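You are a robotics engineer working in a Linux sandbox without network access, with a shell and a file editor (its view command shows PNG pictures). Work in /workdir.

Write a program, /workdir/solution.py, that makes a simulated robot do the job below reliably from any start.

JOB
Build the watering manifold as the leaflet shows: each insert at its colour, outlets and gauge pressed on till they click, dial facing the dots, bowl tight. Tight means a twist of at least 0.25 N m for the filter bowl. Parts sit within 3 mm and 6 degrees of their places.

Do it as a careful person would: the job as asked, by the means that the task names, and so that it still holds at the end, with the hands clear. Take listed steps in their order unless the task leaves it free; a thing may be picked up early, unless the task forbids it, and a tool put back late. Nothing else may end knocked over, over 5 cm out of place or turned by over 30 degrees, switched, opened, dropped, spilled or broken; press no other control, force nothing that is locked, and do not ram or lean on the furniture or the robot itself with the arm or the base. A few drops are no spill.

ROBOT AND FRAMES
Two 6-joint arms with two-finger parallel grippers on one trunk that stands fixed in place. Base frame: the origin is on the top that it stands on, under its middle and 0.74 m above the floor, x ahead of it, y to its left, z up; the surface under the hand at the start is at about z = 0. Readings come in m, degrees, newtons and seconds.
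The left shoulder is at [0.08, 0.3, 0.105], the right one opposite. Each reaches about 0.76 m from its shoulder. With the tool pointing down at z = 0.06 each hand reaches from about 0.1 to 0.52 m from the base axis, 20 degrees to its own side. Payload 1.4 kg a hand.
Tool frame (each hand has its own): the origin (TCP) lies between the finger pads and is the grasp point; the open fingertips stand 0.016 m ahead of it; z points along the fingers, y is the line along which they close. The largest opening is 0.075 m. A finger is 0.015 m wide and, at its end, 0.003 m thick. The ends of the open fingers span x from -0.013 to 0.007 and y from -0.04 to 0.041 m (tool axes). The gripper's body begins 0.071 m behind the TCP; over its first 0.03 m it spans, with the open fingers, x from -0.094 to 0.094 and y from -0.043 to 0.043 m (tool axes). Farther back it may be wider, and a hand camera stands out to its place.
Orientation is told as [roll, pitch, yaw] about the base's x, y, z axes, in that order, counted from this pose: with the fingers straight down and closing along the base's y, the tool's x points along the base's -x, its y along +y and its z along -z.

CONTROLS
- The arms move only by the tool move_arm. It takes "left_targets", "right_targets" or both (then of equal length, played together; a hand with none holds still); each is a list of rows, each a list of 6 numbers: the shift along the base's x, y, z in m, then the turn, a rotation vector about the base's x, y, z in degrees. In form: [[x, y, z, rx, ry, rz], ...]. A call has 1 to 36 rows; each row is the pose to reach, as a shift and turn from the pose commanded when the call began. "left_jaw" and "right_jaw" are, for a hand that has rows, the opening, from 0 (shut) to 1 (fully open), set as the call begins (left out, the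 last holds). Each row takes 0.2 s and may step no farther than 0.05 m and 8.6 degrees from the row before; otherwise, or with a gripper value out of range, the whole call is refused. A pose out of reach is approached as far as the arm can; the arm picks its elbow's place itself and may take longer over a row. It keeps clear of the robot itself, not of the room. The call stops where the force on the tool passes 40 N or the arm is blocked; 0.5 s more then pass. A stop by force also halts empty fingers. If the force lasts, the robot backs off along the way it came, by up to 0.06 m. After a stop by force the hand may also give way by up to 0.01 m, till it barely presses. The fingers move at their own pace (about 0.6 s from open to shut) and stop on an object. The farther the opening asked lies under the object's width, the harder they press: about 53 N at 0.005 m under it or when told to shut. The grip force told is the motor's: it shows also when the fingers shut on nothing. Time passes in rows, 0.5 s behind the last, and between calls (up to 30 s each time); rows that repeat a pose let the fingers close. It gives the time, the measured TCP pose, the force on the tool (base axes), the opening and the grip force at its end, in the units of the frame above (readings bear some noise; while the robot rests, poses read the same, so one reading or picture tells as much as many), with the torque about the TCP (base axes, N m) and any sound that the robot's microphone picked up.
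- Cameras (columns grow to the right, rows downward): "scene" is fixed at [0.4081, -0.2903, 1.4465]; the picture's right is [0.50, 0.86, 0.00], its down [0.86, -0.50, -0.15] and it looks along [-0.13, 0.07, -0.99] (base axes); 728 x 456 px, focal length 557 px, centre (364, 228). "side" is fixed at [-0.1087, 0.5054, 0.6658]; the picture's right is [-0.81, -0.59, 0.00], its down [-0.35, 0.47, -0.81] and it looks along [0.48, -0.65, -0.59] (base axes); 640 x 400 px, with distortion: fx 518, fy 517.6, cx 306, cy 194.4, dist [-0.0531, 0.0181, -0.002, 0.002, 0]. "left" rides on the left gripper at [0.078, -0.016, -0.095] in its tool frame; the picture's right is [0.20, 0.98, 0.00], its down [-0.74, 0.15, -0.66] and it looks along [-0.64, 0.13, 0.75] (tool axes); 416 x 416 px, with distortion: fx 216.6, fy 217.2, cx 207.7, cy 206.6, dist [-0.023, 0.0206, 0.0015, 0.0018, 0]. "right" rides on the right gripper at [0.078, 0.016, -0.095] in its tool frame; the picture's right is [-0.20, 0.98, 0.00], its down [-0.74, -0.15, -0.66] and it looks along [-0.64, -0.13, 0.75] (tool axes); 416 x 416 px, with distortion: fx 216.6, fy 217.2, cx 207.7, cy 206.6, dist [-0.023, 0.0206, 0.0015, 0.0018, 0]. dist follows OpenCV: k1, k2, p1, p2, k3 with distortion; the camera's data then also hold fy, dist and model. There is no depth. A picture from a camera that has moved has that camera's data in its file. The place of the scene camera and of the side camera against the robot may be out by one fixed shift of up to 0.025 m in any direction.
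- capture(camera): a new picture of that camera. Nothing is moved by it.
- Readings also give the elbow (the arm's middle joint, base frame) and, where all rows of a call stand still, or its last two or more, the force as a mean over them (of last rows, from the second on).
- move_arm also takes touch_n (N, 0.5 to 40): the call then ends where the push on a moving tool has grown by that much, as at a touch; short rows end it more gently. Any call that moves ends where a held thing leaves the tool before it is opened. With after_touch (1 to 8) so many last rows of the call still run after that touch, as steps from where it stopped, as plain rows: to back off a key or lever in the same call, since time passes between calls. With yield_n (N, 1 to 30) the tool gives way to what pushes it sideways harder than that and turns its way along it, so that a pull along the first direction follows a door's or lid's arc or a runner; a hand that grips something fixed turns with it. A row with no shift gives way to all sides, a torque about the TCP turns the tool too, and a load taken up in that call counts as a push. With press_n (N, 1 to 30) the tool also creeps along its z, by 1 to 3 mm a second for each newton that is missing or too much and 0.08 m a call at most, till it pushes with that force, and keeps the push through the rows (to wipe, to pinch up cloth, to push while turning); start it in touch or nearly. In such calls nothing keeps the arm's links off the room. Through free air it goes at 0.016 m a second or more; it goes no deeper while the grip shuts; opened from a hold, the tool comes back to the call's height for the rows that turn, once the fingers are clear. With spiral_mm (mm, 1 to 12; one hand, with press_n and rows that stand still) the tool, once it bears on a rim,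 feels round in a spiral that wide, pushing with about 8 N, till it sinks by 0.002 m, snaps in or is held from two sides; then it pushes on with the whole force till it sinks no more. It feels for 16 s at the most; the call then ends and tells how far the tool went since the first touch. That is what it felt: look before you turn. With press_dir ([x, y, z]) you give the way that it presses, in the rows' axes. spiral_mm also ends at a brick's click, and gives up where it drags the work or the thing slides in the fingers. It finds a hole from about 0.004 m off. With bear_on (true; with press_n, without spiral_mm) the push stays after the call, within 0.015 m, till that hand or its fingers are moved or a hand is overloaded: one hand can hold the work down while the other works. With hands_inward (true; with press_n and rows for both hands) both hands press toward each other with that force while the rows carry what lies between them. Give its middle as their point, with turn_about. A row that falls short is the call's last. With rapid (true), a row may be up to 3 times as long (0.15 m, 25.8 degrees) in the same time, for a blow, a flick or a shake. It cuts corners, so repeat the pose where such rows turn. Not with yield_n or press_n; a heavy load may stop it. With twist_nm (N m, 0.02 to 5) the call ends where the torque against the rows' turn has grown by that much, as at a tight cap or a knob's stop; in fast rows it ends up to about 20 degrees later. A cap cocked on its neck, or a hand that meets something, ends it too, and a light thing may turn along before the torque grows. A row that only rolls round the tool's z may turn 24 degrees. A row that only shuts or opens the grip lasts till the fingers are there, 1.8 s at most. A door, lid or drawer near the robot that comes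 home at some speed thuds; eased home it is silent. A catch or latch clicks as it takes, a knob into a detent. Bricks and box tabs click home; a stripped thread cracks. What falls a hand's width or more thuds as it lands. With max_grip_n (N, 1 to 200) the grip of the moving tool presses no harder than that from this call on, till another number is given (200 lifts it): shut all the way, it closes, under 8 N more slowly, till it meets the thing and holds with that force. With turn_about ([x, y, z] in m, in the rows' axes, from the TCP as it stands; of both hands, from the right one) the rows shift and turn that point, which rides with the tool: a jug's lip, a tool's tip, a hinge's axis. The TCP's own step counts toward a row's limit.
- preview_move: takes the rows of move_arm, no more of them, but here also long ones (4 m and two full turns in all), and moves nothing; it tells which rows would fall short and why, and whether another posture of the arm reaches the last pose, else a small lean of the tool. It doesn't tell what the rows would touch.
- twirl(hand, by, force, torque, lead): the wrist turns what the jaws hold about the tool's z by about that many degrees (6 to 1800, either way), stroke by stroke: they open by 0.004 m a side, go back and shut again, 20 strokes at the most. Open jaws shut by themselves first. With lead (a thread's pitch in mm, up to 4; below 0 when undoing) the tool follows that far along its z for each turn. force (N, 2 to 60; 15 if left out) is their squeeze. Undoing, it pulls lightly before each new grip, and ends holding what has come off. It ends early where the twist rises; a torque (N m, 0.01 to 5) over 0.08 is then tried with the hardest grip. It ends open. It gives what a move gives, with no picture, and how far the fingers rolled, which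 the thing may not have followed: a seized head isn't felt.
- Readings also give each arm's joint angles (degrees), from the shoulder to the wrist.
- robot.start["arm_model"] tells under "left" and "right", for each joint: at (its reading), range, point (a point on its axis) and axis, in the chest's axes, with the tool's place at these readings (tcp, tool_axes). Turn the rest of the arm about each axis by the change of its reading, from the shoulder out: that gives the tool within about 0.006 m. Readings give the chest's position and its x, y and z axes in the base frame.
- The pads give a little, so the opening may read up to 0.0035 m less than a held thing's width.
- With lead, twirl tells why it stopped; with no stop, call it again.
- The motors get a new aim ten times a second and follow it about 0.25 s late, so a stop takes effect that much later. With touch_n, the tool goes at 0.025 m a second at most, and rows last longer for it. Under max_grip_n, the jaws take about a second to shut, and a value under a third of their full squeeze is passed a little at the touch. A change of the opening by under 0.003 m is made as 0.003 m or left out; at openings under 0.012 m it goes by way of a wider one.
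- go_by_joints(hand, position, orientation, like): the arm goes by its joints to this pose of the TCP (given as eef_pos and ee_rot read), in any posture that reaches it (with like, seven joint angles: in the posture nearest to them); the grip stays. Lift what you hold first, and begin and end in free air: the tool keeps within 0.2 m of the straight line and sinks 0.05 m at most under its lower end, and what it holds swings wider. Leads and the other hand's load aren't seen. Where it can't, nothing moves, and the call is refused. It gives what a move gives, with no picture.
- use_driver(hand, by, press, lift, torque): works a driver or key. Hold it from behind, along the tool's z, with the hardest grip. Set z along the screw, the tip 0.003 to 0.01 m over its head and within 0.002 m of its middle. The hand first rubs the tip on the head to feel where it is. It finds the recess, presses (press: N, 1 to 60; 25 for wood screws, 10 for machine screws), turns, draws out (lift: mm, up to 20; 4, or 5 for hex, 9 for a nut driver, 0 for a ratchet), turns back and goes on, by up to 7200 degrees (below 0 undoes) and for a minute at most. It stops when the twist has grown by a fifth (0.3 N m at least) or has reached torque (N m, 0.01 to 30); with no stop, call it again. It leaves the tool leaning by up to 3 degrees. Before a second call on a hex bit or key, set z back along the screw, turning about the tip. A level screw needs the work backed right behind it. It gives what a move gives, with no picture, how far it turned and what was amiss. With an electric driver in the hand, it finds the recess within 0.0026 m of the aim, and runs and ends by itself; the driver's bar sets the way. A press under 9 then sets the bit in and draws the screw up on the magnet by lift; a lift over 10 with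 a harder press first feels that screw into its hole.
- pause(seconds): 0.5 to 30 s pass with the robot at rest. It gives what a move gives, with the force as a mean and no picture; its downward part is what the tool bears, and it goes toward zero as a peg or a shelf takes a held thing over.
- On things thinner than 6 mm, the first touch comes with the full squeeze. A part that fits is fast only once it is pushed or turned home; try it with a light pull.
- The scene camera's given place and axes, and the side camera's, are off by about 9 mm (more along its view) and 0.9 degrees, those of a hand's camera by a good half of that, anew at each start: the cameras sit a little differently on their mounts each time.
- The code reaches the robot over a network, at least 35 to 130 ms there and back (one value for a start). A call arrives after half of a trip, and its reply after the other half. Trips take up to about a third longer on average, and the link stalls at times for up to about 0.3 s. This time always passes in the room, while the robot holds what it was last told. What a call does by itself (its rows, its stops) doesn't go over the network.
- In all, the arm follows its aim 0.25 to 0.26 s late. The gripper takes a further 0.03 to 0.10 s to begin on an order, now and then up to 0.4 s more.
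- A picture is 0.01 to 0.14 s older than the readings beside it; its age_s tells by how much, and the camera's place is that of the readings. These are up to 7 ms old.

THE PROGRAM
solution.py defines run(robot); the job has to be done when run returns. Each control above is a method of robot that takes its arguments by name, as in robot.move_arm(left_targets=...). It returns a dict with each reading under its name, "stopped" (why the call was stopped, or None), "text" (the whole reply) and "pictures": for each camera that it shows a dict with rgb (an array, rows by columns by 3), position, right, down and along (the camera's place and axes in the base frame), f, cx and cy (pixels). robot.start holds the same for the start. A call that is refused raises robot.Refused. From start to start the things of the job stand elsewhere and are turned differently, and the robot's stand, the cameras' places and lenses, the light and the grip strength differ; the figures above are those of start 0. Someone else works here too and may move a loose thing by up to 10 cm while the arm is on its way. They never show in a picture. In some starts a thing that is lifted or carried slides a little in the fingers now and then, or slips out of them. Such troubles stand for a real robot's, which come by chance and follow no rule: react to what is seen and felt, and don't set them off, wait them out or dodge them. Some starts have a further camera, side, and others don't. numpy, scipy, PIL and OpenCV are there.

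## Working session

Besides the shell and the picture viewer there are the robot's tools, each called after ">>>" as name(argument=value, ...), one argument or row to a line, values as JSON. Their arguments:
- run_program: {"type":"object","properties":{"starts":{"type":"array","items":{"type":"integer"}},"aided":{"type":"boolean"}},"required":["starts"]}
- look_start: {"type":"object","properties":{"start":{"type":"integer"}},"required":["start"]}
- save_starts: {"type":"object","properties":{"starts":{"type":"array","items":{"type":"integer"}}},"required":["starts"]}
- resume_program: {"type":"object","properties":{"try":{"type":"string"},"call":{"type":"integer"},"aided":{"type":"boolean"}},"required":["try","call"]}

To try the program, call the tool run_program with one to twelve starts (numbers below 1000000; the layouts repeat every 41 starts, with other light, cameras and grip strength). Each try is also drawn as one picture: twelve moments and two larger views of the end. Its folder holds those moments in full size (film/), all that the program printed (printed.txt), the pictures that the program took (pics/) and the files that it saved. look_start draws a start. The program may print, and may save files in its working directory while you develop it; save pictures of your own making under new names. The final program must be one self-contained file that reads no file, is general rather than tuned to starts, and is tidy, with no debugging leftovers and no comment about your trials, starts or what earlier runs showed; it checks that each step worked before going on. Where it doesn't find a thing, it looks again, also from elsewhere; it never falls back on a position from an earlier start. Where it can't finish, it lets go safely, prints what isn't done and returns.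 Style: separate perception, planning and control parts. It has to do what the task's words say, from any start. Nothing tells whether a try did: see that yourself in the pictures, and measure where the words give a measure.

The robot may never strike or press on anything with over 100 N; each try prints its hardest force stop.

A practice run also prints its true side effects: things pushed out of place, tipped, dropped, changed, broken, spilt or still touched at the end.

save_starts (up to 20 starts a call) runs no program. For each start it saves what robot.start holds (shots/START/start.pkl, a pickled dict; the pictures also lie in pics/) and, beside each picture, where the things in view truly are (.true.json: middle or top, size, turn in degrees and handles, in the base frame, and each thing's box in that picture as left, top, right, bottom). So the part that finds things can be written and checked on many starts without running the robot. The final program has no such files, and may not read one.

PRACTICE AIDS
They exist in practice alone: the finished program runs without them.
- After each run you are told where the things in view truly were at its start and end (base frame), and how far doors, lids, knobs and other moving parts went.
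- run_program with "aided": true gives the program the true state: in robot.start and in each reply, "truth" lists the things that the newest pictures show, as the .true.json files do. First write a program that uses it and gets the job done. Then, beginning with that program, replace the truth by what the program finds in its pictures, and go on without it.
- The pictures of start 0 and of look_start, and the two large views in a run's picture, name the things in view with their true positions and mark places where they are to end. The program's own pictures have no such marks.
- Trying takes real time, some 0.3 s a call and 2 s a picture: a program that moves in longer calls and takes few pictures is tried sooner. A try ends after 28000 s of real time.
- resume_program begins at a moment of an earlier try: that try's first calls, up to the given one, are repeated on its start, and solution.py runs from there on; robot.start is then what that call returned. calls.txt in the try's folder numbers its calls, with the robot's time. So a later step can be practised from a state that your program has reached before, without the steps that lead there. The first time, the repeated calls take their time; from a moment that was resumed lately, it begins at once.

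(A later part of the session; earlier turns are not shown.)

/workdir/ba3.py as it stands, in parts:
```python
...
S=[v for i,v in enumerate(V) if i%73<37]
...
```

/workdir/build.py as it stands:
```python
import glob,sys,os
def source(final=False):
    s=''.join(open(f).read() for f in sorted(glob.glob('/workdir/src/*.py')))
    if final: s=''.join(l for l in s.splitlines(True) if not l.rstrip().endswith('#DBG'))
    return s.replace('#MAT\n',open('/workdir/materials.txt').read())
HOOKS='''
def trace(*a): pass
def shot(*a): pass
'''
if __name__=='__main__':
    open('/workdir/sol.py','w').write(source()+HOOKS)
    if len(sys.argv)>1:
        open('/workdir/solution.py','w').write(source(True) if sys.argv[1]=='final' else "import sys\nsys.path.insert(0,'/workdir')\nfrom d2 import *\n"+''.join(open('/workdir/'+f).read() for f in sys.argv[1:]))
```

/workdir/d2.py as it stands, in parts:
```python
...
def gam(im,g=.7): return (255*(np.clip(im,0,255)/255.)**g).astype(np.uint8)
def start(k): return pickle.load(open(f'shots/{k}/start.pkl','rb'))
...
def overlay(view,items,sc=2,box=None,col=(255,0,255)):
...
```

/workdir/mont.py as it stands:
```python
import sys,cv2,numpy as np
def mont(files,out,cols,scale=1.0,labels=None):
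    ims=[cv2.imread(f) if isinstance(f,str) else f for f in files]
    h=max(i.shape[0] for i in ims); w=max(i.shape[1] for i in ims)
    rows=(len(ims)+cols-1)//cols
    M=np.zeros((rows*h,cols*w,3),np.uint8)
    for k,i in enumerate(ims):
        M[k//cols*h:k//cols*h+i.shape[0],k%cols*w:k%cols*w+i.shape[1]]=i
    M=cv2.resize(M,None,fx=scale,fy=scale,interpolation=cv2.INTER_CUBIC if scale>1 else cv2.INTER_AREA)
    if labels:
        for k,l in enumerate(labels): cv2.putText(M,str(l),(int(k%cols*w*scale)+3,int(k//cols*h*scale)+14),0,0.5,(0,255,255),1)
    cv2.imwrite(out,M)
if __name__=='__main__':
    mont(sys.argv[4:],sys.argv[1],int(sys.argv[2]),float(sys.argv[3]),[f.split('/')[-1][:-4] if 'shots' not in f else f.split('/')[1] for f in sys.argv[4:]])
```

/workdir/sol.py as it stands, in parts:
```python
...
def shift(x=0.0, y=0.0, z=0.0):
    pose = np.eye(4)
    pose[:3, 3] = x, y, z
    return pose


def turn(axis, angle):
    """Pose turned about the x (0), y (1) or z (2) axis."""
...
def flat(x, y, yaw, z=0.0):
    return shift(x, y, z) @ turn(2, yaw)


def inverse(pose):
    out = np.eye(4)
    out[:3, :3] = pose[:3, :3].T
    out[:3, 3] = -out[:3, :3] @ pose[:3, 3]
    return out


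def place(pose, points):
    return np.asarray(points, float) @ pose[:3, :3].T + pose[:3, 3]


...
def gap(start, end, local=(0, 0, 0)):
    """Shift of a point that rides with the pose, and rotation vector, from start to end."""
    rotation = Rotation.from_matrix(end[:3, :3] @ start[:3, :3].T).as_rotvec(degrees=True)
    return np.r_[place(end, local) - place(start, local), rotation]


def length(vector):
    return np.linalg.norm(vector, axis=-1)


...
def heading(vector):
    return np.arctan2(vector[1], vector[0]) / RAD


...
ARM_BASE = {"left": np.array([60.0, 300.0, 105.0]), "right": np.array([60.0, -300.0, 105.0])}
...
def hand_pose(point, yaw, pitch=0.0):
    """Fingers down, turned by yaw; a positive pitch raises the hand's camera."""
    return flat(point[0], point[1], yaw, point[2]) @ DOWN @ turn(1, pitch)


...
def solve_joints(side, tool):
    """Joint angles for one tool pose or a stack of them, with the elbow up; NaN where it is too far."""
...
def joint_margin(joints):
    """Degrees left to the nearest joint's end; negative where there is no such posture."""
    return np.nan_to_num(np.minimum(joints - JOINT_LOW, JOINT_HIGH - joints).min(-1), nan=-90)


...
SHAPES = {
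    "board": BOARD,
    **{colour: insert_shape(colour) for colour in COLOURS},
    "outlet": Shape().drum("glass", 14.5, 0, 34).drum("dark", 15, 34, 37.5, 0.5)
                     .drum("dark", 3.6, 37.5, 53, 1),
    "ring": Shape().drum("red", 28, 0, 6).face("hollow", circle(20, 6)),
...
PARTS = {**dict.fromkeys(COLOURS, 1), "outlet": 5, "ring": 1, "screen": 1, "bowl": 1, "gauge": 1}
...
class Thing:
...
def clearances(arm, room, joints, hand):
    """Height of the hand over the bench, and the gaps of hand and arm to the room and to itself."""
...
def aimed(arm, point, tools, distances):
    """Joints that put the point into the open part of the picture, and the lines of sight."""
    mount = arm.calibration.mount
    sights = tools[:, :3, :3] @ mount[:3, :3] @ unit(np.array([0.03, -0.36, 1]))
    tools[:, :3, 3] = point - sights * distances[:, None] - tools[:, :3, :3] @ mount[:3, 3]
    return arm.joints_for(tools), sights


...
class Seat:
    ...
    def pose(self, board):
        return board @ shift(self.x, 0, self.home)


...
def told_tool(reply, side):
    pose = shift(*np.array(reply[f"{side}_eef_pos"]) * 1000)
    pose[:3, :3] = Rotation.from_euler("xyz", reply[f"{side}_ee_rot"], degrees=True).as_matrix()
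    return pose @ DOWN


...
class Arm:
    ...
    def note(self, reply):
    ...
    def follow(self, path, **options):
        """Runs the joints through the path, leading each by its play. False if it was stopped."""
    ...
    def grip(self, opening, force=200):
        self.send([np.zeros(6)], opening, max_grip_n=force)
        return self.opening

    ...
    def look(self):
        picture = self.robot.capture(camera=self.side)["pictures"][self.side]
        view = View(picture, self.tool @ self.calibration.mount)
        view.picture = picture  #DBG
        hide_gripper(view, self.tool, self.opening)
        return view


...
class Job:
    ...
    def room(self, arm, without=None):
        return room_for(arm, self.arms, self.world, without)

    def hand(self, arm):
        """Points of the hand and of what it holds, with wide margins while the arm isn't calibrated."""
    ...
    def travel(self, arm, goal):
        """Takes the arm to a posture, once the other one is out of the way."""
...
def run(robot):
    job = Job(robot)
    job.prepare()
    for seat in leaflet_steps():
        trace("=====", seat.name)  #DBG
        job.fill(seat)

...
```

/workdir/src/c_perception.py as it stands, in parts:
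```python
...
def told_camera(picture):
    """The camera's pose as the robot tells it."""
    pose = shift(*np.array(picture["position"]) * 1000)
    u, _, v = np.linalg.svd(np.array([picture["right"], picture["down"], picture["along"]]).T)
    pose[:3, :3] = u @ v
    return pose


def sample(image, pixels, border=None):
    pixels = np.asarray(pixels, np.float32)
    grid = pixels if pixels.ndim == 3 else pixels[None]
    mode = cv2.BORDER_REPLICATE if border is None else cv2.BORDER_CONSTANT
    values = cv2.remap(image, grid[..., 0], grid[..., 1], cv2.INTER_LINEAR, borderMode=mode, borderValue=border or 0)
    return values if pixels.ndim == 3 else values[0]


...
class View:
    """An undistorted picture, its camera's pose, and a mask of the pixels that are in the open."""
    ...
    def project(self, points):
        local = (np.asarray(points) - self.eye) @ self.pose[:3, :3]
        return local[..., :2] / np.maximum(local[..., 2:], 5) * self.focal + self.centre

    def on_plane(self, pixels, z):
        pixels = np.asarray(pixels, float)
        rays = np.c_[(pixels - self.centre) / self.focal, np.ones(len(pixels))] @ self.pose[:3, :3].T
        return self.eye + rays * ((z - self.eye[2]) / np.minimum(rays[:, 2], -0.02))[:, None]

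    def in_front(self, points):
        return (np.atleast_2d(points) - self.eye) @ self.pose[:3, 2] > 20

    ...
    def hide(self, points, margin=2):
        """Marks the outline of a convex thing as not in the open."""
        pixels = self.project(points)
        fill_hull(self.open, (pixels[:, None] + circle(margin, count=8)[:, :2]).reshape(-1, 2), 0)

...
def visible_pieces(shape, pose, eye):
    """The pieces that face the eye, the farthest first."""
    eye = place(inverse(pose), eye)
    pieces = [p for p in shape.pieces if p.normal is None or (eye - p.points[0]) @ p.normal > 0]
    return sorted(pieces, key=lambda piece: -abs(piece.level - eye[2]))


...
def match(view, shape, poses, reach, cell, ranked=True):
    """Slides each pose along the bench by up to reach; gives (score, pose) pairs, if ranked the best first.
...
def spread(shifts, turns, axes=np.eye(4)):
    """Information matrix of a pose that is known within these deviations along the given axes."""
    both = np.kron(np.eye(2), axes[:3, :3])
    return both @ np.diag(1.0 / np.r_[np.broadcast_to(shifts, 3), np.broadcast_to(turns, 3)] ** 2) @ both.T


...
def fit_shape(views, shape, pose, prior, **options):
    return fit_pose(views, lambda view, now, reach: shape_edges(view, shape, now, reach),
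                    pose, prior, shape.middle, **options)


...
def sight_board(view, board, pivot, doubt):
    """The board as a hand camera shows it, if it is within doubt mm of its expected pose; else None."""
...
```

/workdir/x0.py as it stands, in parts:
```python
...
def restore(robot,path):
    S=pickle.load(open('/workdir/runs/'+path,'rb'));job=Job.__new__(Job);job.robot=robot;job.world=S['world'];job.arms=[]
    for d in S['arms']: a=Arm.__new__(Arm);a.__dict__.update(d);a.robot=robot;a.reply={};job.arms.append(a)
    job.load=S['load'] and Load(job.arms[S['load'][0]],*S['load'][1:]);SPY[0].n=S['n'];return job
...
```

View /workdir/v/a.png

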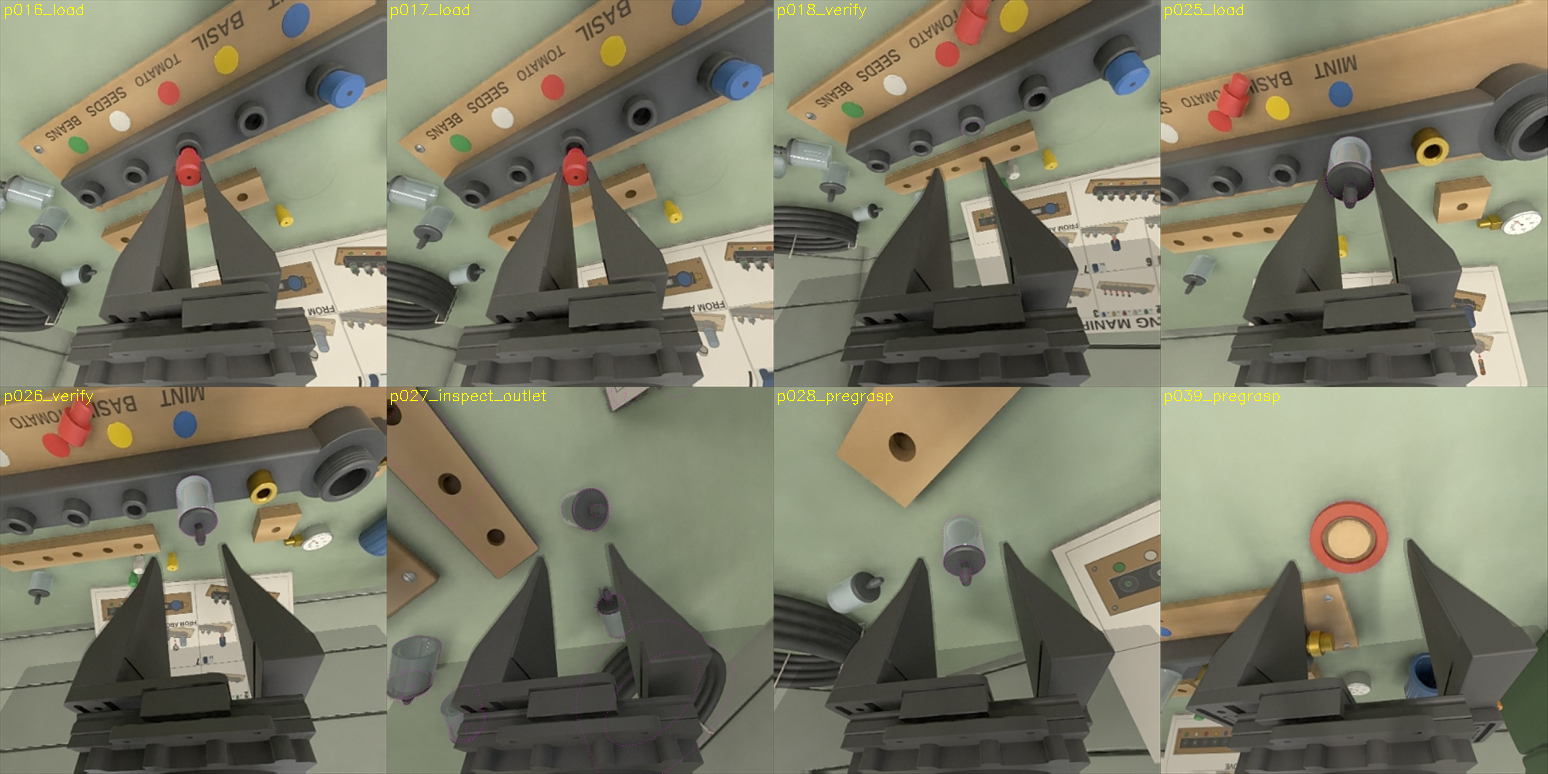

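```bash
cd /workdir; cat >> d2.py <<'EOF'
import glob
def rundir(r): return glob.glob('/workdir/runs/%03d_start%s'%(int(str(r).split(':')[0]),(str(r).split(':')+['*'])[1]))[0]
def loadshot(r,k):
    f=glob.glob(rundir(r)+'/p%03d_*.pkl'%int(k))[0];p,pose,things,tr,n=pickle.load(open(f,'rb'));v=View(p,pose);v.name=f.split('/')[-1][:-4];v.n=n;v.truth=tr;return v,things
def drawn(v,things,sc,box=None):
    im=overlay(v,[],sc,box);x0,y0=box[:2] if box else(0,0);o=im.copy()
    for t in things:
        if not v.in_front(t.points).all(): continue
        for p in visible_pieces(t.shape,t.pose,v.eye):
            u=(v.project(place(t.pose,p.points))-[x0,y0]+.5)*sc-.5
            cv2.polylines(o,[(cv2.convexHull(np.clip(u,-3000,3000).astype(np.float32))*16).astype(np.int32)],True,(255,0,255),1,cv2.LINE_AA,4)
    return cv2.addWeighted(im,.5,o,.5,0)
def zoom(v,things,px=380,kind=None):
    t=things[0] if len(things)==1 else min([t for t in things if t.kind in PARTS and v.in_front(t.middle)[0]],key=lambda t:length(v.project(t.middle)-v.centre+(0,70))+1000*(t.kind not in v.name))
    u=v.project(t.points);c=(u.min(0)+u.max(0))/2;r=max((u.max(0)-u.min(0)).max()*.85,30)
    return cv2.resize(drawn(v,things,px/(2*r),(c[0]-r,c[1]-r,c[0]+r,c[1]+r)),(px,px))
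EOF
cat > m.py <<'EOF'
# m.py run[:start] k k kf ...   (suffix f = full frame)
import sys
from d2 import *
ims=[];names=[];n=len(sys.argv)-2;cols=min(n,4 if n<=12 else 6);px=390 if n<=12 else 260
if n<=2: px=640
for k in sys.argv[2:]:
    v,th=loadshot(sys.argv[1],k.rstrip('f'));ims.append(drawn(v,th,px/v.size[1]) if k[-1]=='f' else zoom(v,th,px));names.append(v.name)
mont(ims,'v/a.png',cols,1,names)
EOF
python3 m.py 12 9 16 17 25 27 29 38 39
python3 - <<'EOF'
import sys;sys.path.insert(0,'/workdir')
from d2 import *
B=pickle.load(open('/workdir/runs/012_start1/state_prep.pkl','rb'))['world'].board
for k,x in((8,-100),(9,-100),(16,0),(17,0),(24,-100),(25,-100),(35,0),(36,0)):
    v,th=loadshot(12,k);v.hide(th[0].points,3);v.open[230:,100:330]=0;f=sight_board(v,B,place(B,(x,0,50)),5)
    print(k,place(inverse(B),th[0].pose[:3,3]),place(inverse(f.pose),th[0].pose[:3,3]),gap(B,f.pose,(x,0,50)),f.support)
EOF
```

```text
8 [-99.7   -0.36  58.37] [-99.75  -0.15  58.07] [-0.28 -0.07  0.29 -0.12  0.52  0.02] 215.0
9 [-99.9    1.76  42.29] [-99.85   2.37  41.9 ] [-0.58  0.06  0.4  -0.05  0.24  0.06] 190.0
16 [-0.34 -0.75 58.61] [-0.66 -0.85 58.28] [-0.01 -0.32  0.32 -0.02  0.74  0.  ] 245.0
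17 [ 0.52  4.25 53.08] [ 0.99  3.75 54.21] [ 0.45  0.47 -1.08  0.    0.7   0.16] 251.0
24 [-99.64   0.37  74.06] [-99.59   0.35  73.86] [-0.27  0.05  0.21  0.01  0.7   0.03] 277.0
25 [-99.08   0.79  38.19] [-99.79   1.03  39.13] [-0.13 -0.74 -0.93  0.15  0.53 -0.15] 206.0
35 [-0.23  0.16 74.08] [-0.29 -0.12 73.93] [ 0.01 -0.11  0.15 -0.11  0.66  0.11] 224.0
36 [ 1.89  0.96 38.96] [ 0.98  2.14 39.59] [-1.09 -0.94 -0.61  0.16  0.47 -0.18] 199.0
```

View /workdir/v/a.png

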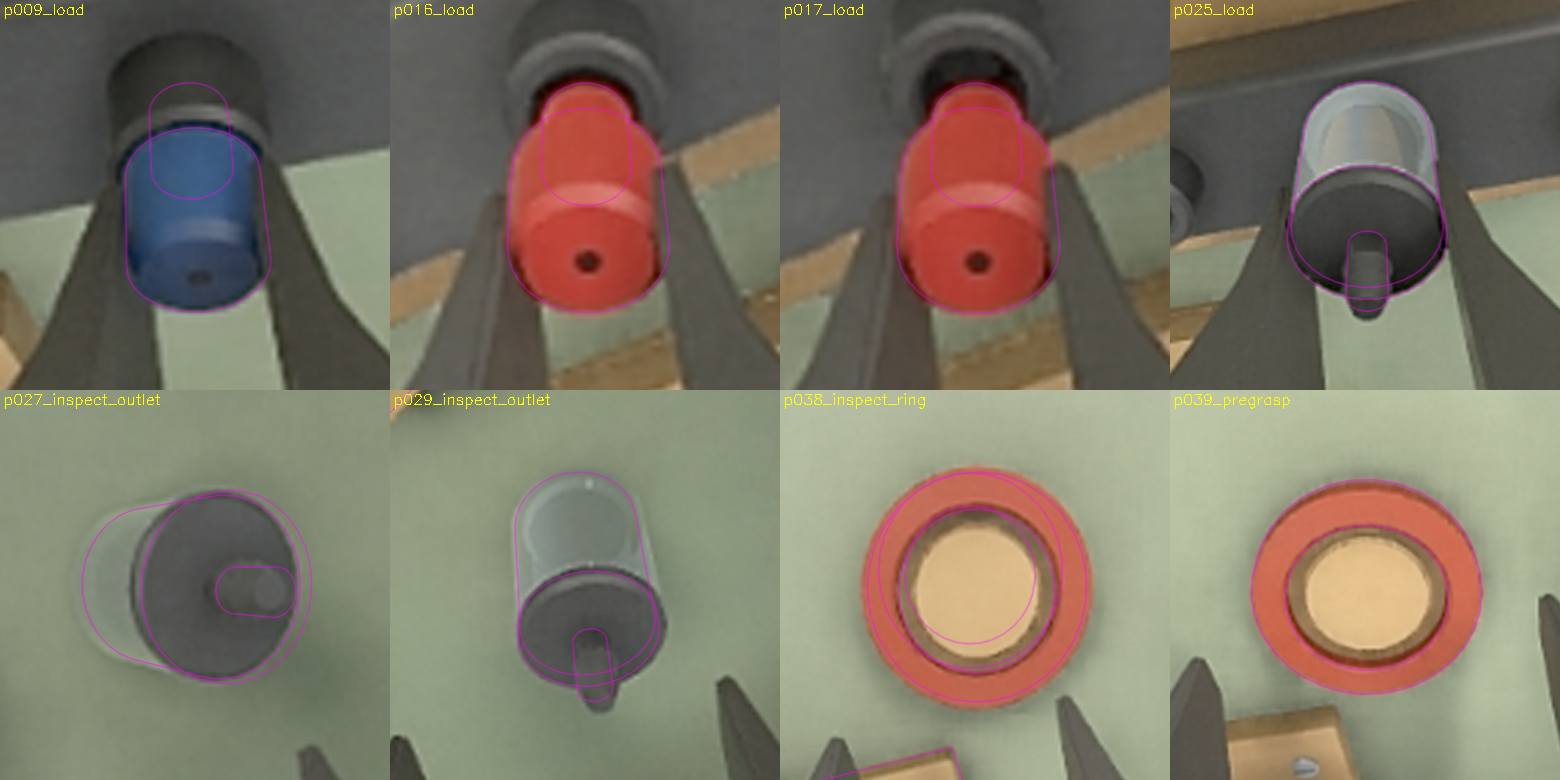

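```bash
cd /workdir; cat > t11.py <<'EOF'
from d2 import *
L=pickle.load(open('runs/012_start1/calls.pkl','rb'));S=pickle.load(open('runs/012_start1/state_prep.pkl','rb'));print(S['arms'][0]['calibration'].values)
for k in(3,4,11,12,19,20,27,28,29,30,31,32):
    v,th=loadshot(12,k);r=[c[2] for c in L[:v.n] if c[0]=='move_arm'][-1];q=solve_joints('right',told_tool(r,'right'))
    kind='blue' if k<5 else 'red' if k<13 else 'outlet';c={'blue':(513,-472),'red':(397,-519),'outlet':(368,-584) if k<21 else(508,-546)}[kind]
    P=flat(c[0]-13,c[1]+1,0);best=None
    for z in(-10,-5,0,5,10,15):
        s,Q=match(v,SHAPES[kind],[shift(z=z)@P],25,1)[0];f=fit_shape([v],SHAPES[kind],Q,spread(20,(1,1,1)))
        if best is None or f.support>best.support: best=f
    print(k,q.round(1),r['right_joint angles'],gap(P,best.pose)[:3].round(1),best.support,round(best.share,2))
EOF
python3 t11.py; grep -n "sag\|sin" ba3.py km.py 2>/dev/null | head -20
```

```text
[ 0.   -0.15  0.42  2.85 -0.27  2.34  0.12  0.87  0.35  0.   -0.   -0.55  0.63  0.04 -0.92 -0.25  0.07  0.03]
3 [ -3.   50.   54.1  74.8  24.9 -88.6] [-3.0, 50.1, 0.0, 54.0, 74.9, 114.9, -88.6] [ 0.6 -0.6 -0.1] 33.0 0.8
4 [-21.2  47.1  51.4  65.7   0.8  -3.1] [-21.2, 47.1, 0.0, 51.5, 65.7, 90.9, -3.1] [ 0.3  0.9 -3.1] 56.0 0.98
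11 [-11.9  29.4  88.1  62.5  24.9 -84.4] [-11.9, 29.4, 0.0, 88.1, 62.5, 114.9, -84.4] [-0.3 -0.2 -1.4] 40.0 0.98
12 [-30.9  37.5  68.7  70.9   0.5 -29. ] [-30.9, 37.5, 0.0, 68.8, 70.8, 90.6, -29.0] [1.3 0.8 0. ] 48.0 0.92
19 [-46.4  38.8  60.2  73.6   0.8   9.2] [-46.4, 38.8, 0.0, 60.2, 73.6, 90.8, 9.2] [ 0.8 -2.6 -2.3] 88.0 0.87
20 [-43.3  43.9  57.7  75.7   0.6  -6.5] [-43.3, 43.9, 0.0, 57.8, 75.7, 90.6, -6.5] [ 0.4 -2.1 -2.8] 91.0 0.81
27 [-46.6  35.7  76.8  48.6 -25.1  61.7] [-46.6, 35.7, 0.0, 76.9, 48.6, 64.9, 61.7] [ 1.  -0.4 -2.9] 71.0 0.72
28 [-29.4  60.7  27.2  77.4  -0.3  -2.1] [-29.4, 60.6, 0.0, 27.5, 77.2, 89.7, -2.0] [ 8.2 -5.8  1.4] 100.0 0.81
29 [-30.5  56.4  28.4  76.2  -0.4  -2.9] [-30.5, 56.3, 0.0, 28.6, 76.1, 89.5, -2.9] [10.3 -6.7  7. ] 98.0 0.87
30 [-28.9  42.5  60.4  49.8   1.8   0.5] [-28.9, 42.5, 0.0, 60.3, 49.8, 91.8, 0.5] [-3.7 -0.8 -6.4] 117.0 0.81
31 [-46.8  54.1  43.1  71.7 -28.5  45.7] [-46.8, 54.2, 0.0, 43.0, 71.8, 61.5, 45.7] [ 2.2  0.7 -3.1] 72.0 0.76
32 [-29.3  58.5  31.1  75.2  -0.4  -4.8] [-29.3, 58.6, 0.0, 31.1, 75.2, 89.5, -4.9] [ 3.2 -4.2 -2.7] 101.0 0.83
```

```bash
cd /workdir; cat > t11.py <<'EOF'
from d2 import *
L=pickle.load(open('runs/012_start1/calls.pkl','rb'));S=start(1);M=inverse(told_tool(S,'right'))@told_camera(S['pictures']['right'])
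for k in range(3,40):
    v,th=loadshot(12,k)
    if 'survey' in v.name: continue
    p=pickle.load(open(rundir(12)+'/'+v.name+'.pkl','rb'))[0];r=[c[2] for c in L[:v.n] if c[0]=='move_arm'][-1]
    g=gap(told_tool(r,'right'),told_camera(p)@inverse(M))
    if length(g)>.25 or k in(28,29): print(v.name,g,p.get('age_s'))
print(L[109][2]['text'][:1500]); print(L[109][1])
EOF
python3 t11.py
```

```text
p003_inspect_blue [ 1.15  0.44  0.28  0.04  0.02 -0.03] 0.087
p004_pregrasp [-0.31 -0.3  -0.41 -0.07 -0.07 -0.05] 0.08
p005_load [-0.4   0.14  0.84  0.05  0.   -0.02] 0.07
p006_load [-0.46 -0.1  -0.67  0.    0.01  0.01] 0.098
p007_load [-0.23 -0.26 -0.25 -0.01 -0.05  0.03] 0.092
p008_load [-0.28  0.11 -0.32  0.03 -0.   -0.01] 0.091
p009_load [-0.52 -0.01 -0.47  0.01  0.03 -0.02] 0.083
p010_verify [-0.4  -0.19 -0.38  0.01  0.06  0.04] 0.087
p011_inspect_red [0.88 0.16 0.39 0.03 0.   0.07] 0.093
p012_pregrasp [-0.5  -0.03 -0.55 -0.02  0.04  0.02] 0.096
p013_load [-0.31  0.08  0.15  0.02  0.01  0.04] 0.09
p014_load [-0.22  0.1   0.12 -0.05 -0.   -0.02] 0.086
p015_load [-0.24  0.12  0.1  -0.05  0.01 -0.01] 0.083
p016_load [-0.63  0.05 -0.24  0.    0.05  0.03] 0.079
p017_load [-0.38  0.38 -0.32 -0.01  0.03  0.04] 0.078
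p018_verify [-0.42  0.27 -0.62 -0.02  0.01 -0.  ] 0.091
p019_inspect_outlet [-0.65  1.24 -0.24  0.05  0.06 -0.  ] 0.088
p020_pregrasp [-0.92  0.52 -0.41  0.09  0.06 -0.07] 0.07
p021_load [-0.49  0.38  0.29 -0.05 -0.06  0.03] 0.075
p022_load [-0.49 -0.31 -0.06  0.02  0.04  0.03] 0.094
p023_load [-0.61 -0.31  0.02  0.02  0.05  0.03] 0.072
p024_load [-0.09  0.01 -0.27  0.04 -0.   -0.02] 0.096
p025_load [-0.31 -0.16 -0.2  -0.01 -0.03 -0.03] 0.098
p026_verify [-0.3  -0.45 -0.46  0.05 -0.01  0.03] 0.078
p027_inspect_outlet [-0.05  1.32 -0.27 -0.07 -0.03 -0.02] 0.068
p028_pregrasp [-1.39  0.64 -3.17  0.22  0.41 -0.01] 0.068
p029_inspect_outlet [-0.7   0.22  0.54 -0.01 -0.08 -0.  ] 0.088
p030_pregrasp [-0.33  0.07  0.02 -0.05 -0.04 -0.04] 0.091
p031_inspect_outlet [-0.08  1.67 -2.    0.16  0.21  0.04] 0.071
p032_pregrasp [-0.77  0.41 -2.77  0.13  0.18  0.03] 0.095
p033_load [-0.95  0.33 -0.11  0.04  0.04  0.02] 0.101
p034_load [-0.98  0.23 -0.15  0.05  0.06  0.02] 0.089
p035_load [-0.48  0.17 -0.22  0.02  0.    0.01] 0.074
p036_load [-0.37  0.1  -0.33  0.01 -0.02 -0.04] 0.08
p037_verify [-0.49  0.09 -0.63  0.    0.05  0.04] 0.076
p039_pregrasp [-0.27 -0.22  0.03 -0.01 -0.02 -0.03] 0.069
taken
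{'camera': 'right'}
```

```bash
cd /workdir; cat > t11.py <<'EOF'
from d2 import *
W=loadshot(12,27)[1];ims=[]
for k in(27,28,29,30,31,32):
    v,th=loadshot(12,k);ims.append(drawn(v,[t for t in W if t.kind in('strip','outlet','board','leaflet','green','white')],1.25))
mont(ims,'v/a.png',3,1,[27,28,29,30,31,32])
L=pickle.load(open('runs/012_start1/calls.pkl','rb'))
for n in range(105,121):
    c=L[n]
    if c[0]=='move_arm': print(n+1,len(c[1]['right_targets']),c[2]['t'],c[2]['right_joint angles'],c[2]['right_contact_force'],c[2]['right_ft_torque'])
EOF
python3 t11.py
```

```text
106 21 187.9 [-46.6, 35.7, 0.0, 76.9, 48.6, 64.9, 61.7] [0.1, -0.5, 1.2] [-0.01, 0.03, 0.03]
108 1 190.0 [-46.6, 35.6, 0.0, 78.0, 47.8, 64.9, 62.0] [0.7, -1.5, 0.7] [-0.03, 0.03, 0.01]
109 18 194.4 [-29.4, 60.6, 0.0, 27.5, 77.2, 89.7, -2.0] [-5.8, 2.2, -1.9] [0.01, -0.02, -0.03]
111 7 198.0 [-30.5, 56.3, 0.0, 28.6, 76.1, 89.5, -2.9] [-3.5, 3.5, -2.4] [-0.05, -0.05, 0.0]
113 1 199.6 [-30.5, 56.1, 0.0, 28.0, 76.9, 89.6, -2.9] [-5.4, 3.7, -1.3] [0.0, -0.04, 0.0]
114 7 201.6 [-28.9, 42.5, 0.0, 60.3, 49.8, 91.8, 0.5] [4.5, -1.9, 0.7] [0.05, 0.0, 0.01]
116 16 210.9 [-46.8, 54.2, 0.0, 43.0, 71.8, 61.5, 45.7] [-4.7, 5.6, -1.2] [-0.02, -0.02, -0.03]
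118 1 213.0 [-46.7, 54.4, 0.0, 43.0, 71.8, 61.6, 45.7] [-3.0, 3.3, -0.2] [0.01, -0.03, 0.0]
119 16 216.7 [-29.3, 58.6, 0.0, 31.1, 75.2, 89.5, -4.9] [4.0, -2.3, 1.2] [0.04, 0.04, -0.04]
121 1 218.1 [-29.0, 62.5, 0.0, 25.8, 77.2, 90.8, -5.3] [-4.9, 2.5, -2.0] [-0.02, -0.07, -0.03]
```

View /workdir/v/a.png

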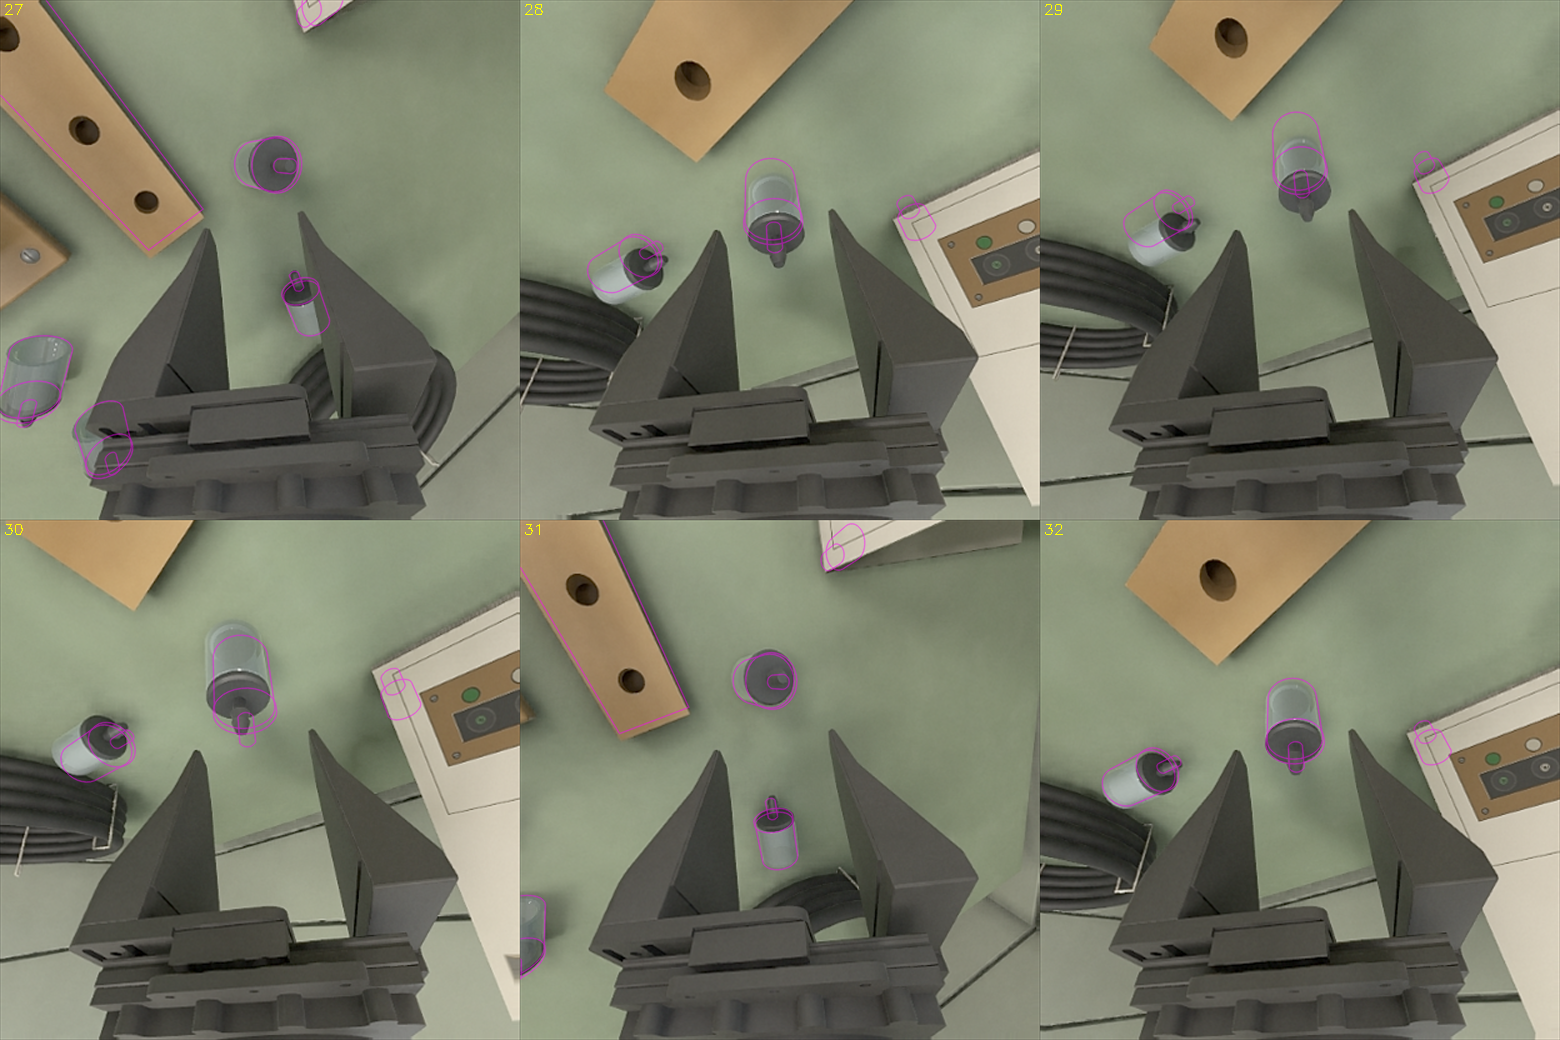

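```bash
cd /workdir; cat > t11.py <<'EOF'
from d2 import *
for k in (4,20,27,28,29,30,31,32):
    v,th=loadshot(12,k);p=pickle.load(open(rundir(12)+'/'+v.name+'.pkl','rb'))[0]
    print(k,gap(told_camera(p),v.pose),v.eye)
L=pickle.load(open('runs/012_start1/calls.pkl','rb'))
for n in(108,110,118): print(L[n][2]['text'][:700]);print(np.array(L[n][1]['right_targets'])[-5:].round(3))
EOF
python3 t11.py
```

```text
4 [-4.93  9.26  4.38  2.74  2.41 -1.77] [ 418.97 -422.24  137.78]
20 [-0.8   7.48  5.35  2.83  1.31 -2.39] [ 307.3  -523.42  158.05]
27 [-0.13  0.52  1.46  3.37  1.83 -2.12] [ 440.57 -505.58  182.76]
28 [-3.57  7.11  6.41  2.73  1.57 -2.17] [ 420.93 -483.89  135.31]
29 [-2.97  9.68  3.12  3.17  1.99 -1.73] [ 415.83 -489.02  159.02]
30 [-5.88  8.13  2.36  3.35  1.88 -1.73] [ 420.52 -476.47  120.06]
31 [ 0.92  1.2   5.07  3.15  1.76 -2.21] [ 444.12 -528.5   189.27]
32 [-4.15  7.57  6.32  2.87  1.84 -2.2 ] [ 416.25 -486.83  135.62]
t: 194.4
left_eef_pos: [0.2108, 0.3567, 0.2326]
left_ee_rot: [0.2, -30.1, 19.9]
left_contact_force: [-0.1, -0.6, -0.1]
left_ft_torque: [0.03, -0.03, 0.01]
left_opening: 0.0751
left_grasp_force: 0.1
left_joint angles: [-20.7, -34.8, 0.0, 104.6, 80.1, 89.8, -0.7]
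left_elbow: [-0.062, 0.2542, 0.322]
right_eef_pos: [0.505, -0.5518, 0.0596]
right_ee_rot: [-0.2, -14.7, -27.3]
right_contact_force: [-5.8, 2.2, -1.9]
right_ft_torque: [0.01, -0.02, -0.03]
right_opening: 0.0533
right_grasp_force: 0.0
right_joint angles: [-29.4, 60.6, 0.0, 27.5, 77.2, 89.7, -2.0]
right_elbow: [0.278, -0.4232, 0.2348]
right joints allow a turn about the tool's z of: [120.0, -120.0]
chest position: [0.0, -0.0, 0.105]
ches
[[  0.04   0.02   0.04 -41.03  13.13  63.59]
 [  0.05   0.02   0.04 -44.2   14.6   69.58]
 [  0.04   0.02   0.04 -44.14  14.34  68.88]
 [  0.04   0.02   0.01 -41.41  15.55  69.97]
 [  0.04   0.02  -0.02 -38.66  16.74  71.02]]
t: 198.0
left_eef_pos: [0.2108, 0.3567, 0.2326]
left_ee_rot: [0.2, -30.1, 19.9]
left_contact_force: [-0.6, -0.2, -0.2]
left_ft_torque: [-0.02, -0.01, 0.01]
left_opening: 0.0751
left_grasp_force: 0.1
left_joint angles: [-20.7, -34.8, 0.0, 104.6, 80.1, 89.8, -0.7]
left_elbow: [-0.062, 0.2542, 0.322]
right_eef_pos: [0.5033, -0.5624, 0.0915]
right_ee_rot: [-0.6, -19.0, -27.4]
right_contact_force: [-3.5, 3.5, -2.4]
right_ft_torque: [-0.05, -0.05, 0.0]
right_opening: 0.0533
right_grasp_force: 0.1
right_joint angles: [-30.5, 56.3, 0.0, 28.6, 76.1, 89.5, -2.9]
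right_elbow: [0.266, -0.422, 0.251]
right joints allow a turn about the tool's z of: [120.0, -110.0]
chest position: [0.0, -0.0, 0.105]
chest
[[ 0.   -0.    0.06 -4.48 -9.49 -0.62]
 [-0.   -0.01  0.06 -4.75 -8.33 -0.67]
 [-0.01 -0.01  0.06 -4.81 -7.55 -0.53]
 [-0.01 -0.01  0.06 -4.64 -7.95 -0.34]
 [-0.01 -0.01  0.03 -1.94 -3.37 -0.34]]
t: 216.7
left_eef_pos: [0.2108, 0.3566, 0.2326]
left_ee_rot: [0.2, -30.1, 19.9]
left_contact_force: [0.4, -0.4, 0.6]
left_ft_torque: [0.01, -0.03, 0.01]
left_opening: 0.0751
left_grasp_force: 0.0
left_joint angles: [-20.7, -34.8, 0.0, 104.6, 80.1, 89.8, -0.7]
left_elbow: [-0.062, 0.2542, 0.322]
right_eef_pos: [0.5036, -0.552, 0.0609]
right_ee_rot: [-0.9, -15.1, -24.3]
right_contact_force: [4.0, -2.3, 1.2]
right_ft_torque: [0.04, 0.04, -0.04]
right_opening: 0.0533
right_grasp_force: 0.0
right_joint angles: [-29.3, 58.6, 0.0, 31.1, 75.2, 89.5, -4.9]
right_elbow: [0.2741, -0.42, 0.243]
right joints allow a turn about the tool's z of: [120.0, -110.0]
chest position: [0.0, -0.0, 0.105]
chest axes
[[  0.03   0.03   0.04 -41.17   5.    52.64]
 [  0.03   0.04   0.04 -44.95   6.47  58.59]
 [  0.03   0.03   0.04 -44.44   6.48  58.06]
 [  0.03   0.03   0.01 -41.87   7.92  59.03]
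 [  0.03   0.03  -0.02 -39.28   9.36  59.98]]
```

```bash
cd /workdir; cat > t11.py <<'EOF'
from d2 import *
V={k:loadshot(12,k)[0] for k in(28,29,30,32)}
ims=[]
ref=V[32]
for k in(28,29,30):
    v=V[k]
    # warp by rotation only (homography at infinity), and by the bench plane
    for mode in('inf','plane'):
        g=np.dstack(np.meshgrid(np.arange(416.),np.arange(416.))).reshape(-1,2)
        if mode=='inf': P=v.eye+1e6*(np.c_[(g-ref.centre)/ref.focal,np.ones(len(g))]@ref.pose[:3,:3].T)
        else: P=ref.on_plane(g,-1)
        w=sample(v.rgb,v.project(P).reshape(416,416,2),0).mean(2);r=ref.rgb.mean(2)
        ims.append(gam(np.dstack([r,w,w])))
mont(ims[::2]+ims[1::2],'v/a.png',3,1.2,[28,29,30]*2)
EOF
python3 t11.py
```

```text
(no output)
```

View /workdir/v/a.png

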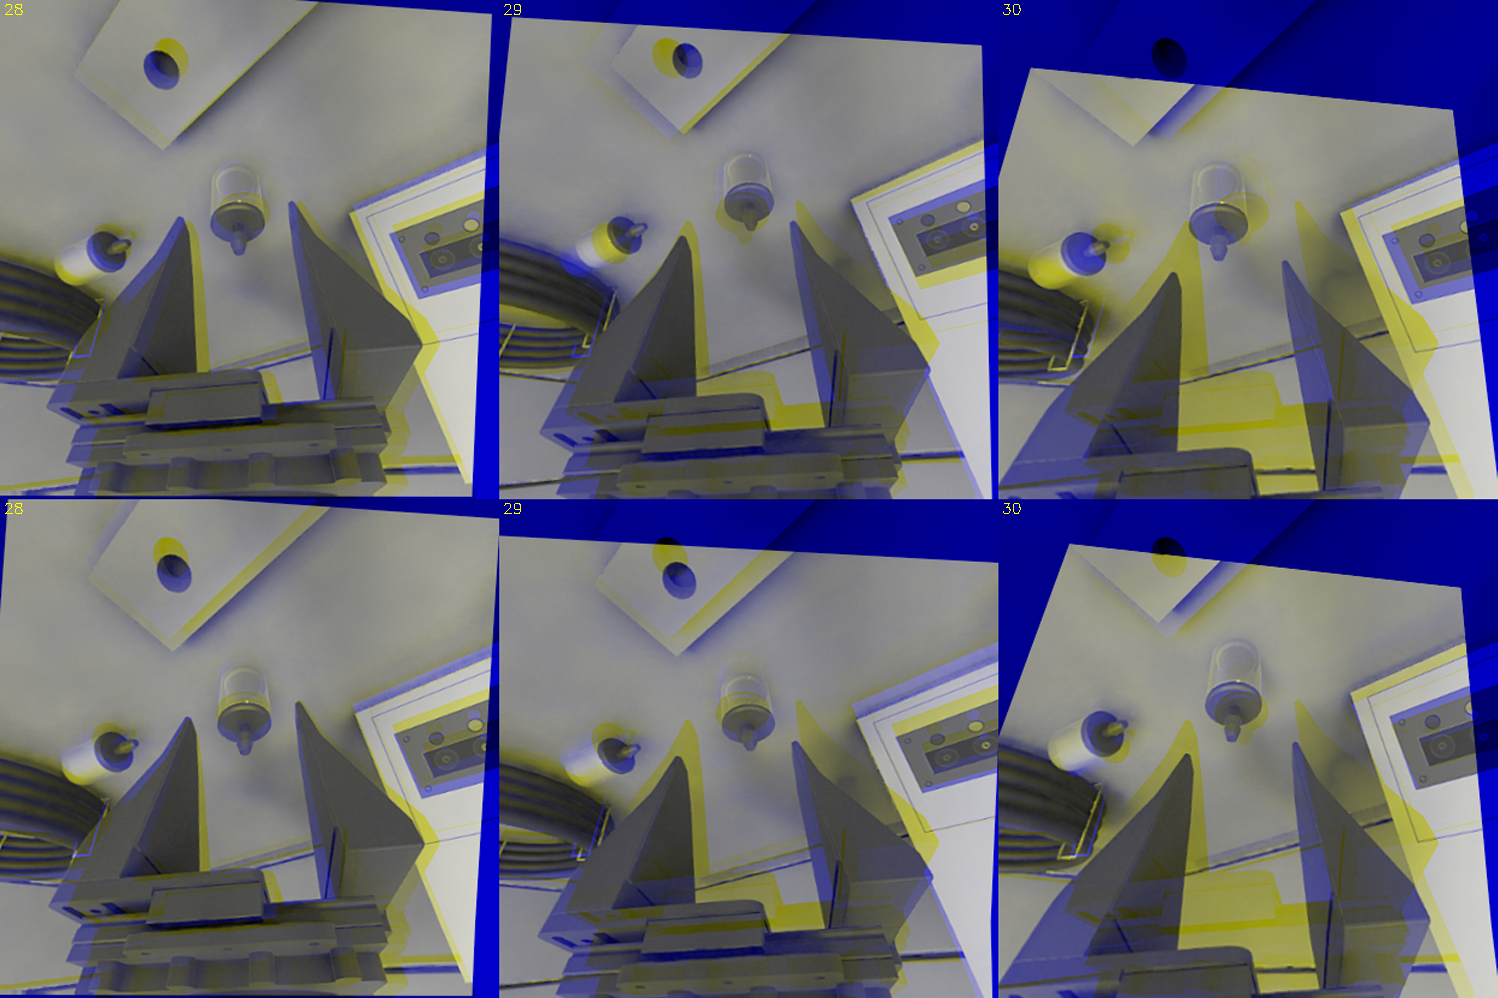

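```bash
cd /workdir; cat > x4.py <<'EOF'
def main(robot):
    job=restore(robot,'012_start1/state_prep.pkl');arm=job.arms[0];B=job.world.board;room=job.room(arm);rng=np.random.default_rng(0);log=[]
    pts=place(B,rng.uniform((-260,-10,30),(100,-10,30),(20000,3)))
    T=np.array([hand_pose(p,heading(p-ARM_BASE['right'])+rng.uniform(-130,130),rng.uniform(-55,45))@turn(0,rng.uniform(-40,40)) for p in pts])
    Q,S=aimed(arm,pts,T,rng.uniform(170,330,len(pts)));ok=(joint_margin(Q)>3)&(S[:,2]<-.35)&(Q[:,2]<70);Q=Q[ok];print(len(Q))
    Q=[q for q in Q if (lambda h,g:h>60 and g.min()>30)(*clearances(arm,room,q,job.hand(arm)))];Q=np.array(Q);print(len(Q))
    def sight(tag):
        v=arm.look();piv=v.on_plane([v.centre-(0,60)],30)[0];f=sight_board(v,B,piv,25)
        if f is None: trace(tag,'none');return
        cam=B@inverse(f.pose)@v.pose;trace(tag,arm.joints,'cam err',gap(v.pose,cam),f.support,arm.force);log.append((arm.joints,cam,arm.force,f,v.pose,piv))
    for j3 in(60,45,35,28,22):
        for rep in range(2):
            c=Q[np.argsort(np.abs(Q[:,2]-j3))[:12]];q=c[np.argmin(np.abs(c[:,5]))] if rep==0 else c[np.argmax(np.abs(c[:,5]))]
            job.travel(arm,q+(0,-4,8,-4,0,0));arm.follow([q]);sight('ext');arm.note(robot.pause(seconds=1));sight('ext+1')
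            arm.follow([q+(0,3,-6,3,0,0)]);arm.follow([q]);sight('ret')
    pickle.dump(log,open('s.pkl','wb'))
EOF
python3 build.py x0.py x4.py
```

```text
(no output)
```

>>> resume_program(
  try="012_start1",
  call=22,
)

```text
start 1: the program ran to its end; ended at 46 s after 0 calls; force stops 0; side effects: none; picture: runs/013_start1/film.png
truly, at the start (base frame, m): blue flow insert middle [0.513, -0.472, 0.014], turned 49.0 degrees; yellow flow insert middle [0.496, -0.32, 0.014], turned -135.0 degrees; red flow insert middle [0.397, -0.519, 0.014], turned -115.0 degrees; white flow insert middle [0.492, -0.372, 0.014], turned 48.0 degrees; green flow insert middle [0.539, -0.399, 0.014], turned 149.0 degrees; filter screen middle [0.44, 0.058, 0.035], turned 151.0 degrees; seal ring middle [0.241, -0.057, 0.011], turned -85.0 degrees; barbed outlet middle [0.318, -0.57, 0.015], turned -53.0 degrees; barbed outlet middle [0.304, -0.639, 0.015], turned 57.0 degrees; barbed outlet middle [0.368, -0.584, 0.027], turned -93.0 degrees; barbed outlet middle [0.483, -0.651, 0.015], turned -102.0 degrees; barbed outlet middle [0.508, -0.546, 0.027], turned -123.0 degrees; filter bowl middle [0.474, 0.002, 0.025], turned 81.0 degrees; pressure gauge middle [0.491, -0.108, 0.01], turned 5.0 degrees; tool case middle [0.47, 0.22, 0.058], turned 179.0 degrees; insert strip middle [0.44, -0.44, 0.009], turned -90.0 degrees
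truly, at the end (base frame, m): blue flow insert middle [0.513, -0.472, 0.014], turned 49.0 degrees; yellow flow insert middle [0.496, -0.32, 0.014], turned -135.0 degrees; red flow insert middle [0.397, -0.519, 0.014], turned -115.0 degrees; white flow insert middle [0.492, -0.372, 0.014], turned 48.0 degrees; green flow insert middle [0.539, -0.399, 0.014], turned 149.0 degrees; filter screen middle [0.44, 0.058, 0.035], turned 151.0 degrees; seal ring middle [0.241, -0.057, 0.011], turned -85.0 degrees; barbed outlet middle [0.318, -0.57, 0.015], turned -53.0 degrees; barbed outlet middle [0.304, -0.639, 0.015], turned 57.0 degrees; barbed outlet middle [0.368, -0.584, 0.027], turned -93.0 degrees; barbed outlet middle [0.483, -0.651, 0.015], turned -102.0 degrees; barbed outlet middle [0.508, -0.546, 0.027], turned -123.0 degrees; filter bowl middle [0.474, 0.002, 0.025], turned 81.0 degrees; pressure gauge middle [0.491, -0.108, 0.01], turned 5.0 degrees; tool case middle [0.47, 0.22, 0.058], turned 179.0 degrees; insert strip middle [0.44, -0.44, 0.009], turned -90.0 degrees
```

```bash
cd /workdir; cat runs/013*/out.txt | cut -c1-200
```

```text
0
0
Traceback (most recent call last):
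  File "solution.py", line 37, in run
    try: main(robot)
         ~~~~^^^^^^^
  File "solution.py", line 53, in main
    c=Q[np.argsort(np.abs(Q[:,2]-j3))[:12]];q=c[np.argmin(np.abs(c[:,5]))] if rep==0 else c[np.argmax(np.abs(c[:,5]))]
                          ~^^^^^
IndexError: too many indices for array: array is 1-dimensional, but 2 were indexed

END 22 0 1.327635248
```

```bash
cd /workdir; cat > x4.py <<'EOF'
def main(robot):
    job=restore(robot,'012_start1/state_prep.pkl');arm=job.arms[0];log=[];P=flat(495,-545,0);S=SHAPES['outlet']
    def sight(tag):
        v=arm.look();best=None
        for z in(-8,0,8):
            s,Q=match(v,S,[shift(z=z)@P],25,1)[0];f=fit_shape([v],S,Q,spread(20,(1,1,1)))
            if best is None or f.support>best.support: best=f
        e=gap(P,best.pose)[:3];trace(tag,arm.joints,'err in cam axes',e@v.pose[:3,:3],best.support,arm.force,gap(told_tool(arm.reply,'right')@M,told_camera(v.picture))[:3]);shot(v,[Thing('outlet',best.pose)],tag)
    M=inverse(told_tool(start1,'right'))@told_camera(start1['pictures']['right'])
    arm.grip(53)
    for q in([-29.4,60.7,27.2,77.4,0,-2],[-30.5,56.4,28.4,76.2,0,-3],[-29,48,45,65,0,0]):
        q=np.array(q,float);job.travel(arm,q+(0,-8,10,-2,0,0));sight('before');arm.follow([q]);sight('ext');arm.note(robot.pause(seconds=1));sight('ext+1')
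        arm.follow([q+(0,2,-6,4,0,0)]);sight('beyond');arm.follow([q]);sight('ret');arm.note(robot.pause(seconds=1));sight('ret+1')
start1=pickle.load(open('/workdir/shots/1/start.pkl','rb'))
EOF
python3 build.py x0.py x4.py
```

```text
(no output)
```

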